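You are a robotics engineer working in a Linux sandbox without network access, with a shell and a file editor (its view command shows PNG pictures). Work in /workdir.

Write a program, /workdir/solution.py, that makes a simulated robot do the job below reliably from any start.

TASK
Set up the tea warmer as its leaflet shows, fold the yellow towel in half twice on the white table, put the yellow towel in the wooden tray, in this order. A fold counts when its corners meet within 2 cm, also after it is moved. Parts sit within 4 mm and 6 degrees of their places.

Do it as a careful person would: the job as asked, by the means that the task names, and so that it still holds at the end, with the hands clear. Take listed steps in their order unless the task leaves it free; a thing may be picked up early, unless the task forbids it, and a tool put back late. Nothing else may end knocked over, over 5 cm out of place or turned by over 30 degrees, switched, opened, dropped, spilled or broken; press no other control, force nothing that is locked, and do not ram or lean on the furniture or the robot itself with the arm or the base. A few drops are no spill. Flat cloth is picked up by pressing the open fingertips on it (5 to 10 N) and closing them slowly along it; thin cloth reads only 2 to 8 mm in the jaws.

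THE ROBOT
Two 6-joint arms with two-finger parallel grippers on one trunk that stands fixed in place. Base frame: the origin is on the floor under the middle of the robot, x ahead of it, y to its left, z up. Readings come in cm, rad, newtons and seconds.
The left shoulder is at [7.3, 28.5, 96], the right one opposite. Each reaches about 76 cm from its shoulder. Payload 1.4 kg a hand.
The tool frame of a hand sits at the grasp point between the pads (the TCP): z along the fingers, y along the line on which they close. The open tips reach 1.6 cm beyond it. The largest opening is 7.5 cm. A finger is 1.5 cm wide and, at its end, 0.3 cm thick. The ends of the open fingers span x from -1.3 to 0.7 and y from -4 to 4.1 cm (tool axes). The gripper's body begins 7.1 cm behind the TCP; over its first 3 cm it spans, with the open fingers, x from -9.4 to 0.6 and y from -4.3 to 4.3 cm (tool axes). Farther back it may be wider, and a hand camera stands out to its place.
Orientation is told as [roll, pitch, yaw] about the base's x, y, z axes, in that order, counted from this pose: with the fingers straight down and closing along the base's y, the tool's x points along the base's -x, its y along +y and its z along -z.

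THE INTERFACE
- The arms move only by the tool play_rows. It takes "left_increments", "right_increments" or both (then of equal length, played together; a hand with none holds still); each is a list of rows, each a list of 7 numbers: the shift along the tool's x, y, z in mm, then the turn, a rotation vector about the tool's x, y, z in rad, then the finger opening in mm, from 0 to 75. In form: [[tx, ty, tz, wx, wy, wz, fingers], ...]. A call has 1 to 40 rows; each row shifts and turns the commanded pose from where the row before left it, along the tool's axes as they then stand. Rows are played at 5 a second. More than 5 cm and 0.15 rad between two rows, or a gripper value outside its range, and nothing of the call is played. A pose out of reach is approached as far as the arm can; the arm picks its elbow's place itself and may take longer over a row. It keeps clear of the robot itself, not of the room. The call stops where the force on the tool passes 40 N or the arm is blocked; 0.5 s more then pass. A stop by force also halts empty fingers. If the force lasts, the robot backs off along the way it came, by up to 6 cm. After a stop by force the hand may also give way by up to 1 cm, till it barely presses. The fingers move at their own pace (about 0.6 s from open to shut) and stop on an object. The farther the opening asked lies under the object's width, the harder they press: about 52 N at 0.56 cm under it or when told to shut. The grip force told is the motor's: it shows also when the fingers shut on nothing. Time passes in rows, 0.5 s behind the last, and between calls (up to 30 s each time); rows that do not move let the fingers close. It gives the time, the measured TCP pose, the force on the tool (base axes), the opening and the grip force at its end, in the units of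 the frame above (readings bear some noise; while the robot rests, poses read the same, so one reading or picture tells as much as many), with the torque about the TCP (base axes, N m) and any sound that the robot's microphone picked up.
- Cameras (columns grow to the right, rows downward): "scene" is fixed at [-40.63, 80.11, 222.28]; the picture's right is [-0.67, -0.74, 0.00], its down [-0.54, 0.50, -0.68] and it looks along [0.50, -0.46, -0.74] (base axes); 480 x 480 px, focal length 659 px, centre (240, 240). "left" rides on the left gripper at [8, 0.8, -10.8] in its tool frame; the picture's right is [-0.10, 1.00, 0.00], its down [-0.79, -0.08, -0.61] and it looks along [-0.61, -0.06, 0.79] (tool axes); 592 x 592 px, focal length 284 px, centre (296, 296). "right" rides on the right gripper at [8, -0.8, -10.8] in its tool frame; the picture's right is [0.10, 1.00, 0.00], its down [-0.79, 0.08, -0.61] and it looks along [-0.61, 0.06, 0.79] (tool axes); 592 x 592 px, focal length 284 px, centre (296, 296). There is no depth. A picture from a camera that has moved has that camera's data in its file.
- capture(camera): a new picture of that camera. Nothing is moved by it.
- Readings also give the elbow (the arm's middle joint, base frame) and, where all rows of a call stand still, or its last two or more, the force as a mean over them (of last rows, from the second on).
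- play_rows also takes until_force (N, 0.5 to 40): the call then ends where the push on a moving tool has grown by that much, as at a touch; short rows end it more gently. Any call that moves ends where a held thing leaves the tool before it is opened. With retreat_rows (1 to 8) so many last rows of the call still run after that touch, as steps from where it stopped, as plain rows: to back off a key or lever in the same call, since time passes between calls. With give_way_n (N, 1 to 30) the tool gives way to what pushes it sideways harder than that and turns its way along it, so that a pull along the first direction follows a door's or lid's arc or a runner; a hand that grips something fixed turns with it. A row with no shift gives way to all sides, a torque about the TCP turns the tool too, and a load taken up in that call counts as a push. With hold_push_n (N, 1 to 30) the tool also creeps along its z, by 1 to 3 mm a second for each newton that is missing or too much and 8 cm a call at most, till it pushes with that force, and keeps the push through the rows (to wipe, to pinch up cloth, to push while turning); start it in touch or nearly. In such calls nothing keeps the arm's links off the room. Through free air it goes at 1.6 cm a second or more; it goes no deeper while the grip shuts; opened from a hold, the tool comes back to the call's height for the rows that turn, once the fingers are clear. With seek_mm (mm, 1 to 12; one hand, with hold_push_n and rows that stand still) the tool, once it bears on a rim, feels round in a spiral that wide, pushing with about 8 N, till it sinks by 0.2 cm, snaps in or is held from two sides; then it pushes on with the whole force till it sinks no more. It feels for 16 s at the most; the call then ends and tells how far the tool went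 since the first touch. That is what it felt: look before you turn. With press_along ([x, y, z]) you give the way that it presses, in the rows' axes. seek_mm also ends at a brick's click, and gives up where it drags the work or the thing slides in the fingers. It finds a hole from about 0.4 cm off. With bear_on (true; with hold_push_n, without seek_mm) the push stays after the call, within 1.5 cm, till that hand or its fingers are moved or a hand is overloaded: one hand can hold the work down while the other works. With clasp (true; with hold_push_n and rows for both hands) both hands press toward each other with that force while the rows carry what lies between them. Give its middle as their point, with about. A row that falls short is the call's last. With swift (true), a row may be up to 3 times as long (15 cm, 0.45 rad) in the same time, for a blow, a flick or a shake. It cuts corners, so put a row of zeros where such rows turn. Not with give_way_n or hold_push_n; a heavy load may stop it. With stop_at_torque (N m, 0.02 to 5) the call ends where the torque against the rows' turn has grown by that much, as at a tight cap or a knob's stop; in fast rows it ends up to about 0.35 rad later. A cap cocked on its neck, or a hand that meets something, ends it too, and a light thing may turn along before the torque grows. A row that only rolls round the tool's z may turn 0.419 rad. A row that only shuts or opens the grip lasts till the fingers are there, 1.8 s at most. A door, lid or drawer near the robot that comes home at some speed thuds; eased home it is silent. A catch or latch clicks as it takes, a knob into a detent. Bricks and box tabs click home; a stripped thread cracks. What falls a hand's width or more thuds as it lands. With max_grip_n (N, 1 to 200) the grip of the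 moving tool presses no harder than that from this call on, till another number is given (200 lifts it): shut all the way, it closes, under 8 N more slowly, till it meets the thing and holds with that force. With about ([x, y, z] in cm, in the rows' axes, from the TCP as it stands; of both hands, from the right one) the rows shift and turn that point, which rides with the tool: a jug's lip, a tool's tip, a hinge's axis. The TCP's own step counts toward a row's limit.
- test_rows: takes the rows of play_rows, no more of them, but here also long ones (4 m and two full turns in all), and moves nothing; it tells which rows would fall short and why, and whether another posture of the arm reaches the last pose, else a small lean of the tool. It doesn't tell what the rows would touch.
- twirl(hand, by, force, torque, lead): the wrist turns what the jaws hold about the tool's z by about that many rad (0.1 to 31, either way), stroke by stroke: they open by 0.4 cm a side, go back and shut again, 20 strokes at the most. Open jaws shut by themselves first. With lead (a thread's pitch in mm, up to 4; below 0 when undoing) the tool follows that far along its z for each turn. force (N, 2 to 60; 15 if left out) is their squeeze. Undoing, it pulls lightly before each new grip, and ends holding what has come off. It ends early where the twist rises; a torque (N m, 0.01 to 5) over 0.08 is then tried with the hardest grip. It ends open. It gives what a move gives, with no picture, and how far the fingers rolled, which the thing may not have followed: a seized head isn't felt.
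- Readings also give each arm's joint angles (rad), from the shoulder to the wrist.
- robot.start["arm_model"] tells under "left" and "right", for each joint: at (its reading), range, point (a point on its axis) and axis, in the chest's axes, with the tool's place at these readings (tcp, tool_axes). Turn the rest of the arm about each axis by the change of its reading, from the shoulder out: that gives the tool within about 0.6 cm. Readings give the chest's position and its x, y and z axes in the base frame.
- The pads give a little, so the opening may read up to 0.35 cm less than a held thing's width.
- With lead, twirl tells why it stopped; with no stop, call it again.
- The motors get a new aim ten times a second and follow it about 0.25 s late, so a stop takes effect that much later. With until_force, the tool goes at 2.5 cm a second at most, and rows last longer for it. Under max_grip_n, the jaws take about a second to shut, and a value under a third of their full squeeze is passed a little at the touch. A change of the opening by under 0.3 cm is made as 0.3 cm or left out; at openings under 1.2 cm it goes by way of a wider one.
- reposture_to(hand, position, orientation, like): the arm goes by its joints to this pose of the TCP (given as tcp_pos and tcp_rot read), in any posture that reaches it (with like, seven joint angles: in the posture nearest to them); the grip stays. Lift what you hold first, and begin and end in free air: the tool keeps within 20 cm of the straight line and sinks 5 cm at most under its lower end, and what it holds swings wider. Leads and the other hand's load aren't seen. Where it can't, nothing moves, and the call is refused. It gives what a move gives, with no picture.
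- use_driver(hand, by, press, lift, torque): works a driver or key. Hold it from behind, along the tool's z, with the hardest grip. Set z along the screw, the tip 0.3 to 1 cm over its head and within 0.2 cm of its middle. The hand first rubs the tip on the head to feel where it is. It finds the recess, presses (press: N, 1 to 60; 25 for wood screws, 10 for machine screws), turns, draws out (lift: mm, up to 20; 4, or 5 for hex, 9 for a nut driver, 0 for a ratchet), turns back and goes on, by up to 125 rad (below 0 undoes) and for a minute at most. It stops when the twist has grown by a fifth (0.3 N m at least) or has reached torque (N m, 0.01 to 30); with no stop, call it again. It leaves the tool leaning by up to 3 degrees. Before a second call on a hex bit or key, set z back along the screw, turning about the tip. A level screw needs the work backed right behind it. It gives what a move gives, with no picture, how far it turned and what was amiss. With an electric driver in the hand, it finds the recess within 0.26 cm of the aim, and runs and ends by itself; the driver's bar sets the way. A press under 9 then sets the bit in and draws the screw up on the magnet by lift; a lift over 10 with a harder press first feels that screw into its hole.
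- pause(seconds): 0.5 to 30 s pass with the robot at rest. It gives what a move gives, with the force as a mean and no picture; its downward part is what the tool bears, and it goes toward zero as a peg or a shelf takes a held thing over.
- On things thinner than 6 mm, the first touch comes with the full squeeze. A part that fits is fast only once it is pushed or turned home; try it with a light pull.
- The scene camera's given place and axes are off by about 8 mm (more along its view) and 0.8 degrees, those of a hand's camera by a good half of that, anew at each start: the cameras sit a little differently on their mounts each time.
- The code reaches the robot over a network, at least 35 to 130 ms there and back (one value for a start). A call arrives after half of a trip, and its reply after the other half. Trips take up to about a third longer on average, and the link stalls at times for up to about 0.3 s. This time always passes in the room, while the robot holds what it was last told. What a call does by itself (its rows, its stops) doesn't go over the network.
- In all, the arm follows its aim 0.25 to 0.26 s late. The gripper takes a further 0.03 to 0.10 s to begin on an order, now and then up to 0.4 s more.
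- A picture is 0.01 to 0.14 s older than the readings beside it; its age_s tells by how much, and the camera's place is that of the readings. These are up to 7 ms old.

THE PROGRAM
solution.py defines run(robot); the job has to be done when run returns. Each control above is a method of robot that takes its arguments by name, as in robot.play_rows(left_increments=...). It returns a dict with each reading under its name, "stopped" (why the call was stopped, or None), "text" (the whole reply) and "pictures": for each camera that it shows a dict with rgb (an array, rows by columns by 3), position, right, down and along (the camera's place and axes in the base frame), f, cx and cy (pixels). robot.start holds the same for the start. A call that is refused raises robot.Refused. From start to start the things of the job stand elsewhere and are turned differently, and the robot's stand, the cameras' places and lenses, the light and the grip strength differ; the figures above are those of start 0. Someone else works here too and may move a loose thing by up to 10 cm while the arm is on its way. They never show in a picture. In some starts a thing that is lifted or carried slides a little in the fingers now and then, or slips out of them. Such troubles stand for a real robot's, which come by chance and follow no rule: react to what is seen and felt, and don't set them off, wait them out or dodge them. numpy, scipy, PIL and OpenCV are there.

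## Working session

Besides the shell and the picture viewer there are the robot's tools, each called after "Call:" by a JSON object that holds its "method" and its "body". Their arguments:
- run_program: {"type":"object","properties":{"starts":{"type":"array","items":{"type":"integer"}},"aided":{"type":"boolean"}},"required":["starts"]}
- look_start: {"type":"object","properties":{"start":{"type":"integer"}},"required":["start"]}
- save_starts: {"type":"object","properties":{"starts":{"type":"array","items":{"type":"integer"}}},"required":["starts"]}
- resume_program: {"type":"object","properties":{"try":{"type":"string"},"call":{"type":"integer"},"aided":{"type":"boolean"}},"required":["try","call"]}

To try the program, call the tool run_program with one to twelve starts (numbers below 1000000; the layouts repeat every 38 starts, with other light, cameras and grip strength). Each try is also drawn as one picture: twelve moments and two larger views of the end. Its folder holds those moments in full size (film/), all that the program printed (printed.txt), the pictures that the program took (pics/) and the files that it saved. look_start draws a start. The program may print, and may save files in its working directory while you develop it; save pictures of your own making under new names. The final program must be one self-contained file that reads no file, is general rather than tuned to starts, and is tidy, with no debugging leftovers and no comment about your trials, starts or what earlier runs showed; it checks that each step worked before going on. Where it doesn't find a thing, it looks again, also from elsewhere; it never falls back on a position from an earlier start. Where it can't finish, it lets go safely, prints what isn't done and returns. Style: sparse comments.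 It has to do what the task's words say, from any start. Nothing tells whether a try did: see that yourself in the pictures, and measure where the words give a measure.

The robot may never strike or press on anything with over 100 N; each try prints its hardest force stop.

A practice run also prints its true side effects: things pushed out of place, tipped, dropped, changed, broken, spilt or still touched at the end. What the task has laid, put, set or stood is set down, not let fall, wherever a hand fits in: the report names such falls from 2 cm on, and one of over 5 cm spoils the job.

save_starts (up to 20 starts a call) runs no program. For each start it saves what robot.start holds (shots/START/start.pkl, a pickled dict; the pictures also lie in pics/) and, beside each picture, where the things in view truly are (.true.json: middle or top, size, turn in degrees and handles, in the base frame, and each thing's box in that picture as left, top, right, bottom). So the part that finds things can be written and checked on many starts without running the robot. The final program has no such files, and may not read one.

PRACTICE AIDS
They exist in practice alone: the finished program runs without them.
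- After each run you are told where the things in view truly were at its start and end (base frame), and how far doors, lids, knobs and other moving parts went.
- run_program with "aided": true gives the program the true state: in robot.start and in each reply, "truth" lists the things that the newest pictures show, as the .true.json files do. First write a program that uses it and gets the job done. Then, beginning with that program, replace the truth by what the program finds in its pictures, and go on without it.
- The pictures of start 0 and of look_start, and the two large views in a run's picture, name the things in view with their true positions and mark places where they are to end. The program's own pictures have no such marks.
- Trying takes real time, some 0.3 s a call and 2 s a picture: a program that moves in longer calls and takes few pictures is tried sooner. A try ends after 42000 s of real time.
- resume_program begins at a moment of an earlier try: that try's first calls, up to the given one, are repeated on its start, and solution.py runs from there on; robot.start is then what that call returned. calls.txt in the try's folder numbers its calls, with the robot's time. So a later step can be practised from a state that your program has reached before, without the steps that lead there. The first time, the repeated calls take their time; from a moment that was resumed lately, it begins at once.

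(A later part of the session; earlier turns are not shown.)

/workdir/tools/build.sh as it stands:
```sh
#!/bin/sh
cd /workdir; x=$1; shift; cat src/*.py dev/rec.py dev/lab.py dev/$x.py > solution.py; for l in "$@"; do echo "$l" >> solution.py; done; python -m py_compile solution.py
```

```bash
cd /workdir && cat src/d_motion.py; cat src/a_core.py
```

```text
# ---------------------------------------------------------------- moving and looking

class Worker:
    def __init__(self, robot):
        self.robot = robot
        self.left, self.right = self.arms = [Arm(robot.start, side) for side in ('left', 'right')]
        self.world = World(self.arms)
        self.things = self.world.things

    def play(self, rows, **options):
        reply = self.robot.play_rows(**{arm.side + '_increments': r for arm, r in rows.items()}, **options)
        for arm in self.arms:
            before = arm.q
            arm.read(reply)
            if arm in rows:
                self.world.arm_moved(arm, before)
        stopped = reply['stopped'] or ('short' if len(rows) > 1 and 'out of reach' in reply['text'] else None)
        if any(arm.held and (arm.width < 0.7 * arm.held or 'left the tool' in (stopped or '')) for arm in self.arms):
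            raise Slipped
        return stopped

    def follow(self, paths, speed=4.0, **options):
        """Moves each arm through its list of poses, all in step. Gives the reason if the move was stopped."""
        paths = {arm: arm.commands(path) for arm, path in paths.items()}
        lengths = [[max(norm(g[:3]) / speed, norm(g[3:]) / min(0.12, 0.05 * speed)) for g in map(gap, [arm.reading] + path, path)]
                   for arm, path in paths.items()]
        counts = np.max(lengths, axis=0).astype(int) + 1
        rows = {arm: rows_between(arm.reading, path, [arm.opening] * len(path), counts) for arm, path in paths.items()}
        for first in range(0, counts.sum(), 40):
            stopped = self.play({arm: r[first:first + 40] for arm, r in rows.items()}, **options)
            if stopped:
                return stopped
        return None

    def reaches(self, arm, T):
        rows = rows_between(arm.reading, arm.commands([raised(T, 3), raised(T, -0.3)]), [arm.opening] * 2, [1, 1])
        return 'row 2' not in self.robot.test_rows(**{arm.side + '_increments': rows})['text']

    def move(self, arm, T, speed=2.0, **options):
        return self.follow({arm: [T]}, speed, **options)

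    def settle(self, arm, T, across=0.15, height=0.15, tries=4):
        """Trims the tool onto T. The last stretch always leads down, so that the joints' friction acts the same way."""
        for _ in range(tries):
            miss = gap(arm.pose, T)
            if norm(miss[:2]) < across and abs(miss[2]) < height and norm(miss[3:]) < 0.015:
                return
            bob = miss[2] > -0.5 and (miss[2] > height or norm(miss[:2]) > 0.25)
            self.follow({arm: [raised(T, 0.9), T] if bob else [T]}, 0.6)

    def lift(self, arm, height, speed=1.5):
        self.move(arm, arm.within_reach([raised(arm.pose, height)])[0], speed)

    def jaws(self, arm, *openings, **options):
        arm.opening, arm.held, arm.thing = openings[-1], None, None
        return self.play({arm: [[0, 0, 0, 0, 0, 0, float(10 * w)] for w in openings]}, **options)

    def travel(self, arm, T):
        """Goes up, across and down to T, no higher than needed to pass the parts."""
        start, opening, held = arm.pose, max(arm.opening, arm.width), arm.thing
        for height in max(start[2, 3], T[2, 3]) + np.arange(0, 24, 1.5):
            over = [raised(start, height - start[2, 3]), raised(T, height - T[2, 3])]
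            across = arm.within_reach(over[:1] + between(*over))
            if self.world.clearance(across, opening, held=held).min() > (2.4 if arm.load else 1.7):
                break
        path = across[:1] * 2 + across[2:-1:2] + across[-1:] * 2 + [T]
        self.follow({arm: path}, 2.5 if held else 4.9)
        log('   travel', arm.side, T[:3, 3], round(hand_yaw(T)), 'height', round(height, 1), 'miss', gap(arm.pose, T)[:3])

    def picture(self, arm):
        view = View(self.robot.capture(camera=arm.side)['pictures'][arm.side], arm.white)
        arm.white = view.white
        view.pose = arm.pose @ arm.mount
        return view

    def calibrate(self, arm):
        """Finds where the camera sits by the open fingers' outline, against other backgrounds if need be."""
        fits = []
        for yaw in (None, 0, -30, 30):
            if yaw is not None:
                self.park(arm, yaw)
            view = View(self.robot.capture(camera=arm.side)['pictures'][arm.side], None)
            fits.append(camera_mount(view, arm.reading, arm.width))
            log('   mount', arm.side, fits[-1][0][:3, 3], fits[-1][1])
            if fits[-1][1] > 0.85:
                break
        arm.mount, arm.white = max(fits, key=lambda fit: fit[1])[0], view.white

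    def look(self, arm, *watched):
        """Fits all known parts in a new picture. Watched parts may have shifted a little."""
        world, view = self.world, self.picture(arm)
        for thing in watched:
            world.loosen(thing, 0.12 * (not thing.fixed))
        before = world.snapshot()
        met = world.fit(view, arm, world.known(), rough=True)
        if sum(met[thing] < 0.45 and len(E) > 20 for thing, E in view.edges.items()) > 1:
            log('     doubt', {t.name: round(m, 2) for t, m in met.items()})
            world.restore(before)
            world.doubt(arm)
            before = world.snapshot()
            met = world.fit(view, arm, world.known(), rough=True)
        view.edges_before = view.edges  # dev
        view.sizes = {thing: len(E) for thing, E in view.edges.items()}
        view.lost = [thing for thing in met if met[thing] < (0.6 if thing in watched else 0.45)]
        if view.lost:
            world.restore(before)
            for thing in sorted(view.lost, key=view.sizes.get, reverse=True):
                if view.sizes[thing] < 20 or thing.fixed:
                    continue
                world.loosen(thing, 0.8)
                share, found = world.fit(view, arm, world.trusted(view, thing), True).get(thing, 0), thing.pose
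                log('     wide', thing.name, round(met[thing], 2), round(share, 2))
                world.restore(before)
                if share > 0.65 and (thing.holder is None or norm((found @ inv(thing.pose))[:3, 3]) < 1.2):
                    view.lost.remove(thing)
                    thing.pose = found
                    world.loosen(thing, 0.8)
                    before = world.snapshot()
            view.lost = [thing for thing in view.lost if met[thing] < 0.45]
            met = world.fit(view, arm, world.trusted(view), rough=True)
        view.met = met
        debug_look(self, arm, view)
        return view

    def easiest(self, arm, poses, cost):
        cost = np.array(cost) + 1000 * (arm.room(poses) < 0.05) + 500 * (arm.body_room(poses) < 0.8)
        order = np.argsort(cost)[:30]
        cost[order] += 300 * (self.world.clearance([poses[i] for i in order], 7.5) < 1.5)
        return poses[order[cost[order].argmin()]]

    def viewpoint(self, arm, target, distance=24.0, yaw=0.0, slant=5):
        """A pose from which the hand's camera sees the target clear of the fingers."""
        ahead = apply(arm.mount, distance * unit(np.array([0.0, -0.5, 1.0])))
        choices = [(y, lean) for y in range(-75, 76, 15) for lean in range(-10, 46, 5)]
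        poses = [aim(target - aim(0, y, lean)[:3, :3] @ ahead, y, lean) for y, lean in choices]
        return self.easiest(arm, poses, [abs(y - yaw) / 4 + abs(lean - slant) for y, lean in choices])

    def overview(self, arm, points, yaw=0.0):
        """A pose from which the hand's camera sees all the points clear of the shut fingers, closely and steeply."""
        poses, cost = [], []
        for y, lean, distance, row in product(range(-60, 31, 15), range(0, 41, 10), range(22, 50, 4), (-0.5, -0.4, -0.3)):
            R = aim(0, y, lean)[:3, :3]
            T = pose(points.mean(0) - R @ apply(arm.mount, distance * unit(np.array([0.0, row, 1.0]))), R)
            X = apply(inv(T @ arm.mount), points)
            u, v = X[:, :2].T / X[:, 2]
            if T[2, 3] > TABLE + 8 and (T @ arm.mount)[0, 3] > 17:
                poses.append(T)
                outside = max(abs(u).max() - 0.9, -0.92 - v.min(), (v - 0.6 * abs(u)).max() + 0.17)
                cost.append(abs(y - yaw) / 4 + abs(lean - 10) / 4 + distance / 2 + (outside > 0) * (50 + 100 * outside))
        return self.easiest(arm, poses, cost)

    def park(self, arm, yaw=0):
        self.travel(arm, aim((27, arm.sign * 40, 99), yaw * arm.sign, 10))

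    def withdraw(self):
        """Sets down whatever is still held, and takes the hands away."""
        for arm in self.arms:
            if arm.opening == 0 and arm.width > 0.12:
                arm.held = None
                self.move(arm, raised(arm.pose, TABLE + 2 - arm.pose[2, 3]), 0.5, until_force=7)
                self.jaws(arm, *[min(7.5, arm.width + 1.5)] * 2)
            if arm.pose[2, 3] < TABLE + 20:
                self.lift(arm, 6)
        for arm in self.arms:
            self.park(arm)
"""Sets up the tea warmer, folds the towel twice and lays it in the tray. Lengths are in cm."""
from collections import namedtuple
from itertools import product

import cv2
import numpy as np
from scipy import ndimage
from scipy.interpolate import CubicSpline
from scipy.spatial import ConvexHull, cKDTree
from scipy.spatial.transform import Rotation as Rot

TABLE = 74.0  # the world frame is tied to the table top; the hand cameras find how far off the arms read it
UP = np.array([0.0, 0.0, 1.0])
DOWNWARD = np.diag([-1.0, 1.0, -1.0])
norm = np.linalg.norm


class Failed(Exception):
    pass


class Slipped(Exception):
    pass


class Moved(Exception):
    pass


# ---------------------------------------------------------------- poses

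def pose(p, R=np.eye(3)):
    T = np.eye(4)
    T[:3, :3], T[:3, 3] = R, p
    return T


def turn(v):
    return Rot.from_rotvec(v).as_matrix()


def turn_of(R):
    return Rot.from_matrix(R).as_rotvec()


def apply(T, X):
    return np.asarray(X, float) @ T[:3, :3].T + T[:3, 3]


def inv(T):
    return pose(-T[:3, :3].T @ T[:3, 3], T[:3, :3].T)


def nudged(T, e):
    """T shifted by e[:3] and turned about its own origin by e[3:], in base axes."""
    return pose(T[:3, 3] + e[:3], turn(e[3:]) @ T[:3, :3])


def shifted(T, d):
    return pose(T[:3, 3] + d, T[:3, :3])


def gap(A, B):
    """The nudge that takes A to B."""
    return np.r_[B[:3, 3] - A[:3, 3], turn_of(B[:3, :3] @ A[:3, :3].T)]


def raised(T, dz):
    return shifted(T, UP * dz)


def between(A, B, step=2.5):
    g = gap(A, B)
    n = int(max(norm(g[:3]) / step, norm(g[3:]) / 0.2)) + 1
    return [nudged(A, g * (i + 1) / n) for i in range(n)]


def aim(p, yaw=0.0, lean=0.0, roll=0.0):
    """Tool pose in degrees; lean tips the fingers away from the hand's camera."""
    return pose(p, Rot.from_euler('xyz', [roll, -lean, yaw], degrees=True).as_matrix() @ DOWNWARD)


def upright(p, yaw):
    return pose(p, turn(UP * np.radians(yaw)))


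def yaw_of(T):
    return np.degrees(np.arctan2(T[1, 0], T[0, 0]))


def hand_yaw(T):
    return np.degrees(np.arctan2(-T[0, 1], T[1, 1]))


def tilt_of(T):
    return np.degrees(np.arccos(min(1.0, T[2, 2])))


def wrap(angle, period=360.0):
    return (angle + period / 2) % period - period / 2


def heading(yaw):
    return np.array([np.cos(np.radians(yaw)), np.sin(np.radians(yaw)), 0.0])


def unit(v):
    return v / np.maximum(norm(v, axis=-1, keepdims=True), 1e-9)


# ---------------------------------------------------------------- arms

class Arm:
    """Kinematics of one arm, and a linear model of how far the tool lies from its reading."""

    MASSES = (1.0, 0.8, 0.4, 0.75)
    # Spread of: joint offsets, joint sag per N m, base tilt, tool offset, base shift, and what is left over at a posture.
    SPREAD = np.r_[np.radians([0.5, 1.2, 1.2, 4.5, 2.5, 3.5, 0.01, 0.1, 0.2, 0.6, 0.8, 0.1, 0.3, 0.4]),
                   [0.15] * 3, np.radians([0.7, 0.5, 0.3]), 0.25, 0.25, 0.35, [0.1] * 3, np.radians([0.25] * 3)]

    def __init__(self, start, side):
        model = start['arm_model'][side]
        self.side = side
        self.sign = 1.0 if side == 'left' else -1.0
        self.joints = [j for j, (low, high) in enumerate(model['range']) if high > low]
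        chest = pose(start['chest position'], np.array(start['chest axes']).T)
        self.at = np.array(model['at'])[self.joints]
        self.low, self.high = np.array(model['range'])[self.joints].T
        self.axes = unit(np.array(model['axis'])[self.joints]) @ chest[:3, :3].T
        self.points = apply(chest, np.array(model['point'])[self.joints])
        self.tool = chest @ pose(model['tcp'], turn(turn_of(np.array(model['tool_axes']).T)))
        self.opening, self.held, self.thing = 7.5, None, None
        self.load, self.load_at = 0.0, np.zeros(3)
        self.errors = np.zeros(len(self.SPREAD))
        self.mount = self.white = None
        self.zero = np.zeros((6, len(self.SPREAD)))  # the arm reads its place best with the hand hanging ahead of the shoulder
        self.zero[:3, :14] = self.sensitivity(self.inverse([aim((38, 30 * self.sign, 88))])[0][0])[:3, :14]
        self.read(start)

    def read(self, reply):
        side = self.side
        self.q = np.array(reply[side + '_joint angles'])[self.joints]
        self.reading = pose(reply[side + '_tcp_pos'], Rot.from_euler('xyz', reply[side + '_tcp_rot']).as_matrix() @ DOWNWARD)
        self.force = np.array(reply[side + '_force'])
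        self.width = reply[side + '_width']
        self.error_terms = self.sensitivity(self.q)

    @property
    def pose(self):
        return nudged(self.reading, self.error_terms @ self.errors)

    def persistence(self, q):
        """The share of the leftover error at the present posture that also holds at q."""
        return np.exp(-norm(q - self.q) / 0.5 - 0.02)

    def commands(self, poses):
        """The readings at which the tool truly has these poses."""
        postures = self.inverse([nudged(T, -self.error_terms @ self.errors) for T in poses])[0]
        return [nudged(T, -self.sensitivity(q) @ np.r_[self.errors[:-6], self.errors[-6:] * self.persistence(q)])
                for T, q in zip(poses, postures)]

    def room(self, poses):
        return self.inverse([nudged(T, -self.error_terms @ self.errors) for T in poses])[1]

    def body_room(self, poses):
        """How far the camera and the hand's corners stay from the robot's own platform and shoulders."""
        marks = [(8, 0.8 * self.sign, -10.8), (0.6, 5, -8), (0.6, -5, -8)]
        X = abs(np.array([apply(nudged(T, -self.error_terms @ self.errors), marks) for T in poses]))
        platform = norm(np.maximum(X - [14.8, 44, 82.8], 0), axis=2)
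        shoulder = norm(X[..., :2] - [6, 30], axis=2) - 4.4
        return (np.minimum(platform, shoulder) - [4.3, 2.7, 2.7]).min(1)

    def bearing(self, p):
        x, y = p[:2] - self.points[0, :2]
        return np.degrees(np.arctan2(y, x))

    def within_reach(self, poses, pivot=np.zeros(3)):
        """The poses, leant outward or inward as far as the arm needs."""
        poses = list(poses)
        for _ in range(10):
            leans = np.where(self.body_room(poses) < 0.3, -0.06, 0.08 * (self.room(poses) < 0.04))
            if not leans.any():
                break
            axes = [heading(self.bearing(T[:3, 3]) * (lean > 0) - 90) * lean for T, lean in zip(poses, leans)]
            poses = [nudged(T @ pose(pivot), np.r_[0, 0, 0, axis]) @ pose(-pivot) for T, axis in zip(poses, axes)]
        return poses

    def forward(self, q):
        n = len(q)
        R, t = np.tile(np.eye(3), (n, 1, 1)), np.zeros((n, 3))
        axes, points = np.zeros((n, 6, 3)), np.zeros((n, 6, 3))
        for j, (a, p) in enumerate(zip(self.axes, self.points)):
            axes[:, j], points[:, j] = R @ a, R @ p + t
            R = R @ turn(np.outer(q[:, j] - self.at[j], a))
            t = points[:, j] - R @ p
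        tcp = R @ self.tool[:3, 3] + t
        jacobian = np.concatenate([np.cross(axes, tcp[:, None] - points), axes], 2).transpose(0, 2, 1)
        return tcp, R @ self.tool[:3, :3], jacobian, axes, points

    def inverse(self, poses):
        """Joint angles for the poses, and the room (rad) left to the limits; negative when out of reach."""
        T = np.array(poses)
        offset = T[:, :2, 3] - self.points[0, :2]
        q = np.tile([0.0, 0.5, 1.4, 0.9, 1.57, 0.0], (len(T), 1))
        q[:, 0] = np.arctan2(offset[:, 1], offset[:, 0]) * self.axes[0, 2]
        weight = np.repeat([0.1, 1.0], 3)
        for _ in range(22):
            tcp, R, J = self.forward(q)[:3]
            e = np.c_[T[:, :3, 3] - tcp, turn_of(T[:, :3, :3] @ R.transpose(0, 2, 1))] * weight
            J = J * weight[:, None]
            Jt = J.transpose(0, 2, 1)
            step = np.linalg.solve(Jt @ J + 0.003 * np.eye(6), Jt @ e[..., None])[..., 0]
            step /= np.maximum(1.0, abs(step).max(1, keepdims=True) / 0.4)
            q = np.clip(q + step, self.low - [0, 0, -0.1, 0.5, 0, 1.2], self.high + [0, 0, 0, 0.5, 0, 1.2])
        room = np.minimum(q - self.low - [0, 0, 0.2, 0, 0.3, 0], self.high - q - [0, 0, 0, 0, 0.3, 0]).min(1)
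        return q, np.where(norm(e, axis=1) < 0.01, room, -1.0)

    def sensitivity(self, q):
        """Nudge of the true tool pose per unit of each error term."""
        tcp, R, J, axes, points = (v[0] for v in self.forward(q[None]))
        weights = zip(self.MASSES + (self.load,), (*points[2:5], points[5] + 4 * R[:, 2], tcp + R @ self.load_at), (2, 3, 4, 6, 6))
        torque = sum(m * 0.098 * (axes * np.cross(UP, x - points)).sum(1) * (np.arange(6) < k) for m, x, k in weights)
        tilts = np.c_[np.cross(np.eye(3)[:2], tcp - points[0]), np.eye(3)[:2]].T
        return np.c_[J, J * torque, tilts, np.kron(np.eye(2), R), np.eye(6)[:, :3], np.eye(6)] - self.zero


def rows_between(start, stops, openings, counts):
    rows = []
    for stop, opening, n in zip(stops, openings, counts):
        R, step = start[:3, :3], gap(start, stop) / n
        for _ in range(n):
            rows.append([*map(float, R.T @ step[:3] * 10), *map(float, R.T @ step[3:]), float(opening * 10)])
            R = turn(step[3:]) @ R
        start = stop
    return rows
```

```bash
cd /workdir && ls runs/103_start159 | head -30; grep -nE '^== |TRUTH|PLACED|LOST|SLIPPED|! |STATE|down|hover|plan|drawn' runs/103_start159/dev.txt | cut -c1-260 | head -120
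```

```text
calls.txt
dev.txt
film
film.png
ov_005.jpg
ov_007.jpg
ov_009.jpg
ov_011.jpg
ov_013.jpg
ov_016.jpg
ov_018.jpg
ov_020.jpg
ov_022.jpg
ov_024.jpg
ov_026.jpg
ov_028.jpg
ov_030.jpg
ov_032.jpg
ov_036.jpg
ov_038.jpg
ov_041.jpg
ov_044.jpg
ov_046.jpg
ov_048.jpg
ov_050.jpg
ov_052.jpg
ov_054.jpg
ov_056.jpg
ov_058.jpg
ov_062.jpg
39:== step tealight
40:   plan tealight 9.27 [-40.   0.  15.] 
70:   hover [0.19 0.07 1.57 0.   0.28]
74:   hover [-0.06  0.17  0.82  0.    0.52]
80:   hover [ 0.03 -0.08  0.79  0.    0.27]
84:   down [-0.09 -0.1   0.32  0.    0.48] drop 0.2 None
89:   PLACED tealight [-0.04 -0.07 -0.02  0.    0.28]
90:TRUTH teali:-0.1,-0.1,0.0
91:== step grate
92:   plan grate 9.8 [-3.91  0.45 15.  ] 
122:   hover [-0.05 -0.13  1.95  0.11  0.48]
128:   hover [ 0.23  0.15  1.62 -0.03  0.53]
134:   hover [0.09 0.08 1.33 0.19 0.16]
138:   hover [ 0.04 -0.04  1.23  0.11  0.16]
142:   down [ 0.07 -0.07  0.03 -0.34  0.49] drop 0.0 None
147:   PLACED grate [ 0.04 -0.07 -0.   -0.43  0.65]
148:TRUTH teali:-0.1,-0.1,0.0 | grate:0.0,-0.1,-0.0 y0
149:== step teapot
155:   plan teapot 16.86 [ 0.26 45.44 30.  ] {np.int64(1): 2.5, np.int64(2): 2.5}
187:   hover [-0.22 -0.13  0.86  0.44  0.6 ]
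193:   hover [-0.15  0.11  0.3  -0.09  0.11]
197:   down [0.01 0.12 0.19 0.26 0.5 ] drop 0.0 None
202:   PLACED teapot [0.06 0.02 0.02 1.41 0.16]
203:TRUTH teali:-0.1,-0.1,0.0 | grate:0.0,-0.1,-0.0 y0 | teapo:0.0,0.0,-0.0 y1
204:== step ginger
205:   plan ginger 9.76 [-10.   0.  20.] 
235:   hover [-0.25 -0.12  8.9   0.    1.21]
240:   hover [-0.05  0.07  8.82  0.    1.69]
248:   down [ 0.12 -0.01  4.99  0.    1.7 ] drop 4.9 None
254:   PLACED teapot [0.08 0.   0.02 0.89 0.31]
255:TRUTH teali:-0.1,-0.1,0.0 | grate:0.0,-0.1,-0.0 y0 | teapo:0.0,0.0,-0.0 y1 | ginge:-0.3,0.0,0.0
256:== step infuser
257:   plan infuser 7.78 [-50.   0.  10.] 
287:   hover [1.44 0.24 7.61 0.   3.83]
293:   hover [0.98 0.19 6.5  0.   2.87]
299:   hover [-0.11  0.17  6.41  0.    1.37]
305:   hover [-0.47  0.16  6.57  0.    1.  ]
311:   hover [-0.08  0.11  6.36  0.    1.36]
318:   down [-1.19  0.04  6.09  0.    0.22] drop 0.5 stopped in row 6 (right hand): the force on the tool changed by as much as was asked; the commanded pose now lies on the row's line, as far along as the tool got
322:   hover [2.13 0.07 6.49 0.   5.25]
328:   hover [0.51 0.05 6.08 0.   2.38]
334:   hover [-0.23  0.05  6.13  0.    1.55]
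340:   hover [-0.22  0.03  6.17  0.    1.68]
346:   hover [-0.21  0.05  6.18  0.    1.69]
361:   down [0.53 0.06 1.84 0.   4.86] drop 0.5 stopped in row 3 (right hand): the force on the tool changed by as much as was asked; the commanded pose now lies on the row's line, as far along as the tool got
367:   hover [2.1  0.12 2.23 0.   7.77]
374:   hover [0.29 0.05 2.38 0.   6.7 ]
380:   hover [ 0.14 -0.02  2.87  0.    5.73]
397:   down [0.1  0.09 0.71 0.   1.04] drop 0.0 stopped in row 7 (right hand): the force on the tool changed by as much as was asked; the commanded pose now lies on the row's line, as far along as the tool got
402:   hover [0.64 0.08 0.93 0.   3.94]
409:   hover [0.15 0.08 1.38 0.   3.33]
416:   hover [0.14 0.07 1.97 0.   3.82]
422:   hover [-0.1   0.03  2.45  0.    2.63]
428:   hover [0.16 0.04 3.   0.   3.04]
448:   down [-0.12 -0.08  0.71  0.    1.13] drop 0.2 None
453:   PLACED infuser [-0.25  0.04  0.21  0.    0.31]
454:TRUTH teali:-0.1,-0.1,0.0 | grate:-0.1,-0.1,-0.0 y0 | teapo:-0.3,0.5,-0.0 y-4 | ginge:-0.5,0.6,0.0 | infus:-0.2,0.5,0.0
455:== step ball
456:   plan ball 5.01 [ 0.  0. 20.] 
488:   hover [ 0.08 -0.04  6.48  0.    0.63]
494:   down [ 0.   -0.07  4.64  0.    0.62] drop 4.8 None
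500:   PLACED infuser [-0.14  0.08  0.14  0.    0.12]
501:TRUTH teali:-0.1,-0.1,0.0 | grate:-0.1,-0.1,-0.0 y0 | teapo:-0.3,0.5,-0.0 y-4 | ginge:-0.5,0.6,0.0 | infus:-0.2,0.4,0.0 | ball:-0.6,0.3,0.3 t1
502:== step lid
503:   plan lid 9.55 [-20.   0.  20.] 
536:   hover [ 0.09 -0.16  1.82  0.    0.7 ]
540:   hover [-0.07  0.09  1.37  0.    0.46]
544:   down [-0.02  0.12  0.18  0.    0.53] drop 0.0 None
551:   PLACED lid [-0.02  0.1  -0.06  0.    0.1 ]
552:TRUTH teali:-0.1,-0.1,0.0 | grate:-0.1,-0.1,-0.0 y0 | teapo:-0.3,0.5,-0.0 y-4 | ginge:-0.5,0.6,0.0 | infus:-0.2,0.4,0.0 | ball:-0.6,0.3,0.3 t1 | lid:-0.3,0.4,0.1
556:TRUTH teali:-0.1,-0.1,0.0 | grate:-0.1,-0.1,-0.0 y0 | teapo:-0.3,0.5,-0.0 y-4 | ginge:-0.5,0.6,0.0 | infus:-0.2,0.4,0.0 | ball:-0.6,0.3,0.3 t1 | lid:-0.3,0.4,0.1
557:STATE state0.pkl call 303
701:STATE state1.pkl call 381
720:RESULT drawn -0.45 [ 0.75 -0.82  0.05]
782:STATE state2.pkl call 423
864:STATE state3.pkl call 469
869:   PLACED teapot [ -0.28   0.4    0.02 -10.93   0.34]
874:   PLACED lid [ 0.02  0.06 -0.03  0.    0.06]
876:TRUTH teali:-0.1,-0.1,0.0 | grate:-0.1,-0.1,-0.0 y0 | teapo:-0.3,0.5,-0.0 y-4 | ginge:-0.5,0.6,0.0 | infus:-0.2,0.4,0.0 | ball:-0.6,0.3,0.3 t1 | lid:-0.3,0.4,0.1
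877:STATE state4.pkl call 474
```

```bash
cd /workdir && cat dev/rec.py | head -80; cat dev/x20.py; cat dev/x21.py; cat tools/rb.sh; cat tools/seats.py
```

```text
# ======== development wrapper ========
import pickle, time, traceback
np.set_printoptions(precision=2, suppress=True, linewidth=220)
_LOG = open('dev.txt', 'w', buffering=1)
def log(*a): print(*a, file=_LOG)
def _strip(r):
    r = dict(r)
    if 'pictures' in r: r['pictures'] = {c: {k: v for k, v in p.items() if k != 'rgb'} for c, p in r['pictures'].items()}
    return r
class Rec:
    def __init__(s, robot):
        s.r = robot; s.start = robot.start; s.Refused = robot.Refused; s.n = 0; s.truth = {}
        s.f = open('rec.pkl', 'wb'); pickle.dump(robot.start, s.f); s.note(robot.start)
    def note(s, r):
        s.seen = [t['name'] for t in r.get('truth') or []]
        for t in r.get('truth') or []: s.truth[t['name']] = t
    def __getattr__(s, name):
        def call(**k):
            t = time.time(); s.n += 1
            r = getattr(s.r, name)(**k); s.note(r)
            pickle.dump((name, k, _strip(r)), s.f); s.f.flush()
            if name == 'play_rows':
                o = {a: b for a, b in k.items() if 'incre' not in a and a != 'press_along'}
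                for h in ('left', 'right'):
                    if h + '_increments' in k:
                        log(f'  #{s.n} t{r["clock"]:.0f} {h[0]} n{len(k[h+"_increments"])}', np.array(r[h + '_tcp_pos']), np.degrees(r[h + '_tcp_rot']).round(0), 'F', r[h + '_force'], 'w', r[h + '_width'], r[h + '_finger_force'], o or '', (r['stopped'] or (r['text'].split('arm can: ')[1] if 'arm can: ' in r['text'] else ''))[:75], r.get('sound') or '', f'{time.time()-t:.1f}s')
            else: log(f'  #{s.n}', name, k, f'{time.time()-t:.1f}s')
            return r
        return call
_NAMES={'green tea warmer':'warmer','tealight':'tealight','cross grate':'grate','green teapot':'teapot','ginger piece':'ginger','steel infuser':'infuser','blooming tea ball':'ball','green teapot lid':'lid'}
def _overlay(view):
    im = view.rgb[:400].copy()
    for th, E in view.edges_before.items():
        if th.pose is None: continue
        T = th.place; u, n, a = image_normals(view, apply(T, E[:, :3]), E[:, 3:6] @ T[:3, :3].T)
        e, b = edge_offsets(view.image, u, n, E[:, 6:], np.full(len(E), 3.)); ok = (b > .04) & (abs(e) < .6 + 1.5 * np.hypot(.35, .025 * norm(a, axis=1)))
        for q, k in zip(u, ok): cv2.circle(im, (int(q[0]), int(q[1])), 1, (0, 0, 255) if k else (255, 0, 0), -1)
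    return im
def debug_look(worker, arm, view):
    log('     met', ' '.join(f'{t.name[:5]}:{m:.2f}/{len(view.edges.get(t, []))}' for t, m in view.met.items()), 'lost' if view.lost else '', [t.name for t in view.lost] or '')
    cv2.imwrite(f'ov_{worker.robot.n:03d}.jpg', _overlay(view)[..., ::-1], [1, 88])
def log_truth(robot, worker):
    T = {_NAMES[n]: t for n, t in robot.truth.items() if n in _NAMES}
    if 'warmer' in T:
        w = np.array(T['warmer']['centre']); out = []
        for n, z in dict(tealight=-1.1, grate=2.3, teapot=7.3, ginger=4.2, infuser=8.9, ball=7.6, lid=13.0).items():
            if n in T:
                d = np.array(T[n]['centre']) - w - [0, 0, z] - (.18 * heading(T[n]['yaw']) if n == 'teapot' else 0)
                if norm(d[:2]) < 5: out.append(f"{n[:5]}:{d[0]:.1f},{d[1]:.1f},{d[2]:.1f}" + (f" y{wrap(T[n]['yaw'] - T['warmer']['yaw'], 90):.0f}" if n in ('grate', 'teapot') else '') + (f" t{T[n]['tilt']}" if T[n]['tilt'] else ''))
        log('TRUTH', ' | '.join(out))
def save_state(worker, name='state.pkl'):
    keys = ('errors', 'mount', 'white', 'opening', 'held')
    pickle.dump(dict(n=worker.robot.n, start={k: v for k, v in worker.robot.start.items() if k != 'pictures'}, cov=worker.world.cov, corners=getattr(worker, 'corners', None), keep=getattr(worker, 'keep', None), arms=[{k: getattr(a, k) for k in keys} for a in worker.arms], things={n: t.pose for n, t in worker.things.items()}), open(name, 'wb'))
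    log('STATE', name, 'call', worker.robot.n)
def load_state(robot, path):
    import base64, zlib; S = pickle.loads(zlib.decompress(base64.b64decode(path))); now = robot.start; robot.start = S['start']
    worker = Worker(robot); worker.world.cov = S['cov']; worker.corners = S.get('corners'); worker.keep = S.get('keep')
    for a, d in zip(worker.arms, S['arms']):
        a.__dict__.update(d)
        if a.side + '_tcp_pos' in now: a.read(now)
    for n, T in S['things'].items(): worker.things[n].pose = T
    robot.start = dict(S['start'], **now); robot.n = S['n']
    return worker
_run = run
def run(robot):
    _run(Rec(robot))
def run(robot):
    robot = Rec(robot)
    try:
        if 'STATE' in globals():
            w = load_state(robot, STATE); t = Towel(w); t.corners = w.corners; unkeep(t, w)
            if w.things['teapot'].pose[2, 3] < 77: pretend(w)
        else:
            w = quick_start(robot); t = Towel(w); debug_step(w, None, t, 5)
        for k, step in ((1, t.first_fold), (2, t.second_fold), (3, t.into_tray)):
            if FROM <= k <= UPTO:
                step(**K.get(k, {})); debug_step(w, None, t, 5 - k)
    except Exception:
        log(traceback.format_exc()); print(traceback.format_exc()[-100:])
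FROM, UPTO, K = 1, 3, {}
#!/bin/sh
# rb.sh xN run/state.pkl [lines]
cd /workdir; x=$1; st=$2; shift; shift; tools/build.sh $x "$@"; python tools/emb.py $st >> solution.py
import sys,re,glob,numpy as np
def vec(s): return np.array([float(x) for x in re.findall(r'-?\d+\.?\d*',s)])
def tr(line,k):
    m=re.search(k+r':(-?[\d.]+),(-?[\d.]+),(-?[\d.]+)',line); return None if not m else np.array([float(x) for x in m.groups()])[:2]
for run in sys.argv[1:]:
    rows=[]
    for d in sorted(glob.glob(f'runs/{run}_*')):
        L=open(d+'/dev.txt').read().split('\n'); step=None; D={}
        for l in L:
            if l.startswith('== step'): step=l.split()[-1]
            if l.startswith('STATE'): step=None
            if step is None: continue
            s=l.strip()
            if s.startswith('hover'): D[step,'hover']=vec(s[s.index('['):s.index(']')])[:2]
            if s.startswith('down'): D[step,'down']=vec(s[s.index('['):s.index(']')])[:3]
            if s.startswith('PLACED '+step): D[step,'placed']=vec(s[s.index('['):s.index(']')])[:2]
            if s.startswith('TRUTH'):
                D[step,'truth']=l
        if ('lid','truth') not in D: continue
        T=D['lid','truth']
        r=np.r_[tr(T,'teapo'),D['infuser','hover'],D['infuser','down'],D['infuser','placed'],tr(D['infuser','truth'],'infus'),tr(T,'infus'),D['lid','down'][:2],D['lid','placed'],tr(T,'lid')]
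        rows.append(r)
        f=lambda v:' '.join('%5.2f'%x for x in v)
        print(d[5:],'pot',f(r[:2]),'|inf hov',f(r[2:4]),'dn',f(r[4:7]),'pl',f(r[7:9]),'T',f(r[9:11]),'T2',f(r[11:13]),'|lid dn',f(r[13:15]),'pl',f(r[15:17]),'T',f(r[17:19]))
    r=np.mean(rows,0); print('mean       ','pot',f(r[:2]),'|inf hov',f(r[2:4]),'dn',f(r[4:7]),'pl',f(r[7:9]),'T',f(r[9:11]),'T2',f(r[11:13]),'|lid dn',f(r[13:15]),'pl',f(r[15:17]),'T',f(r[17:19]))
```

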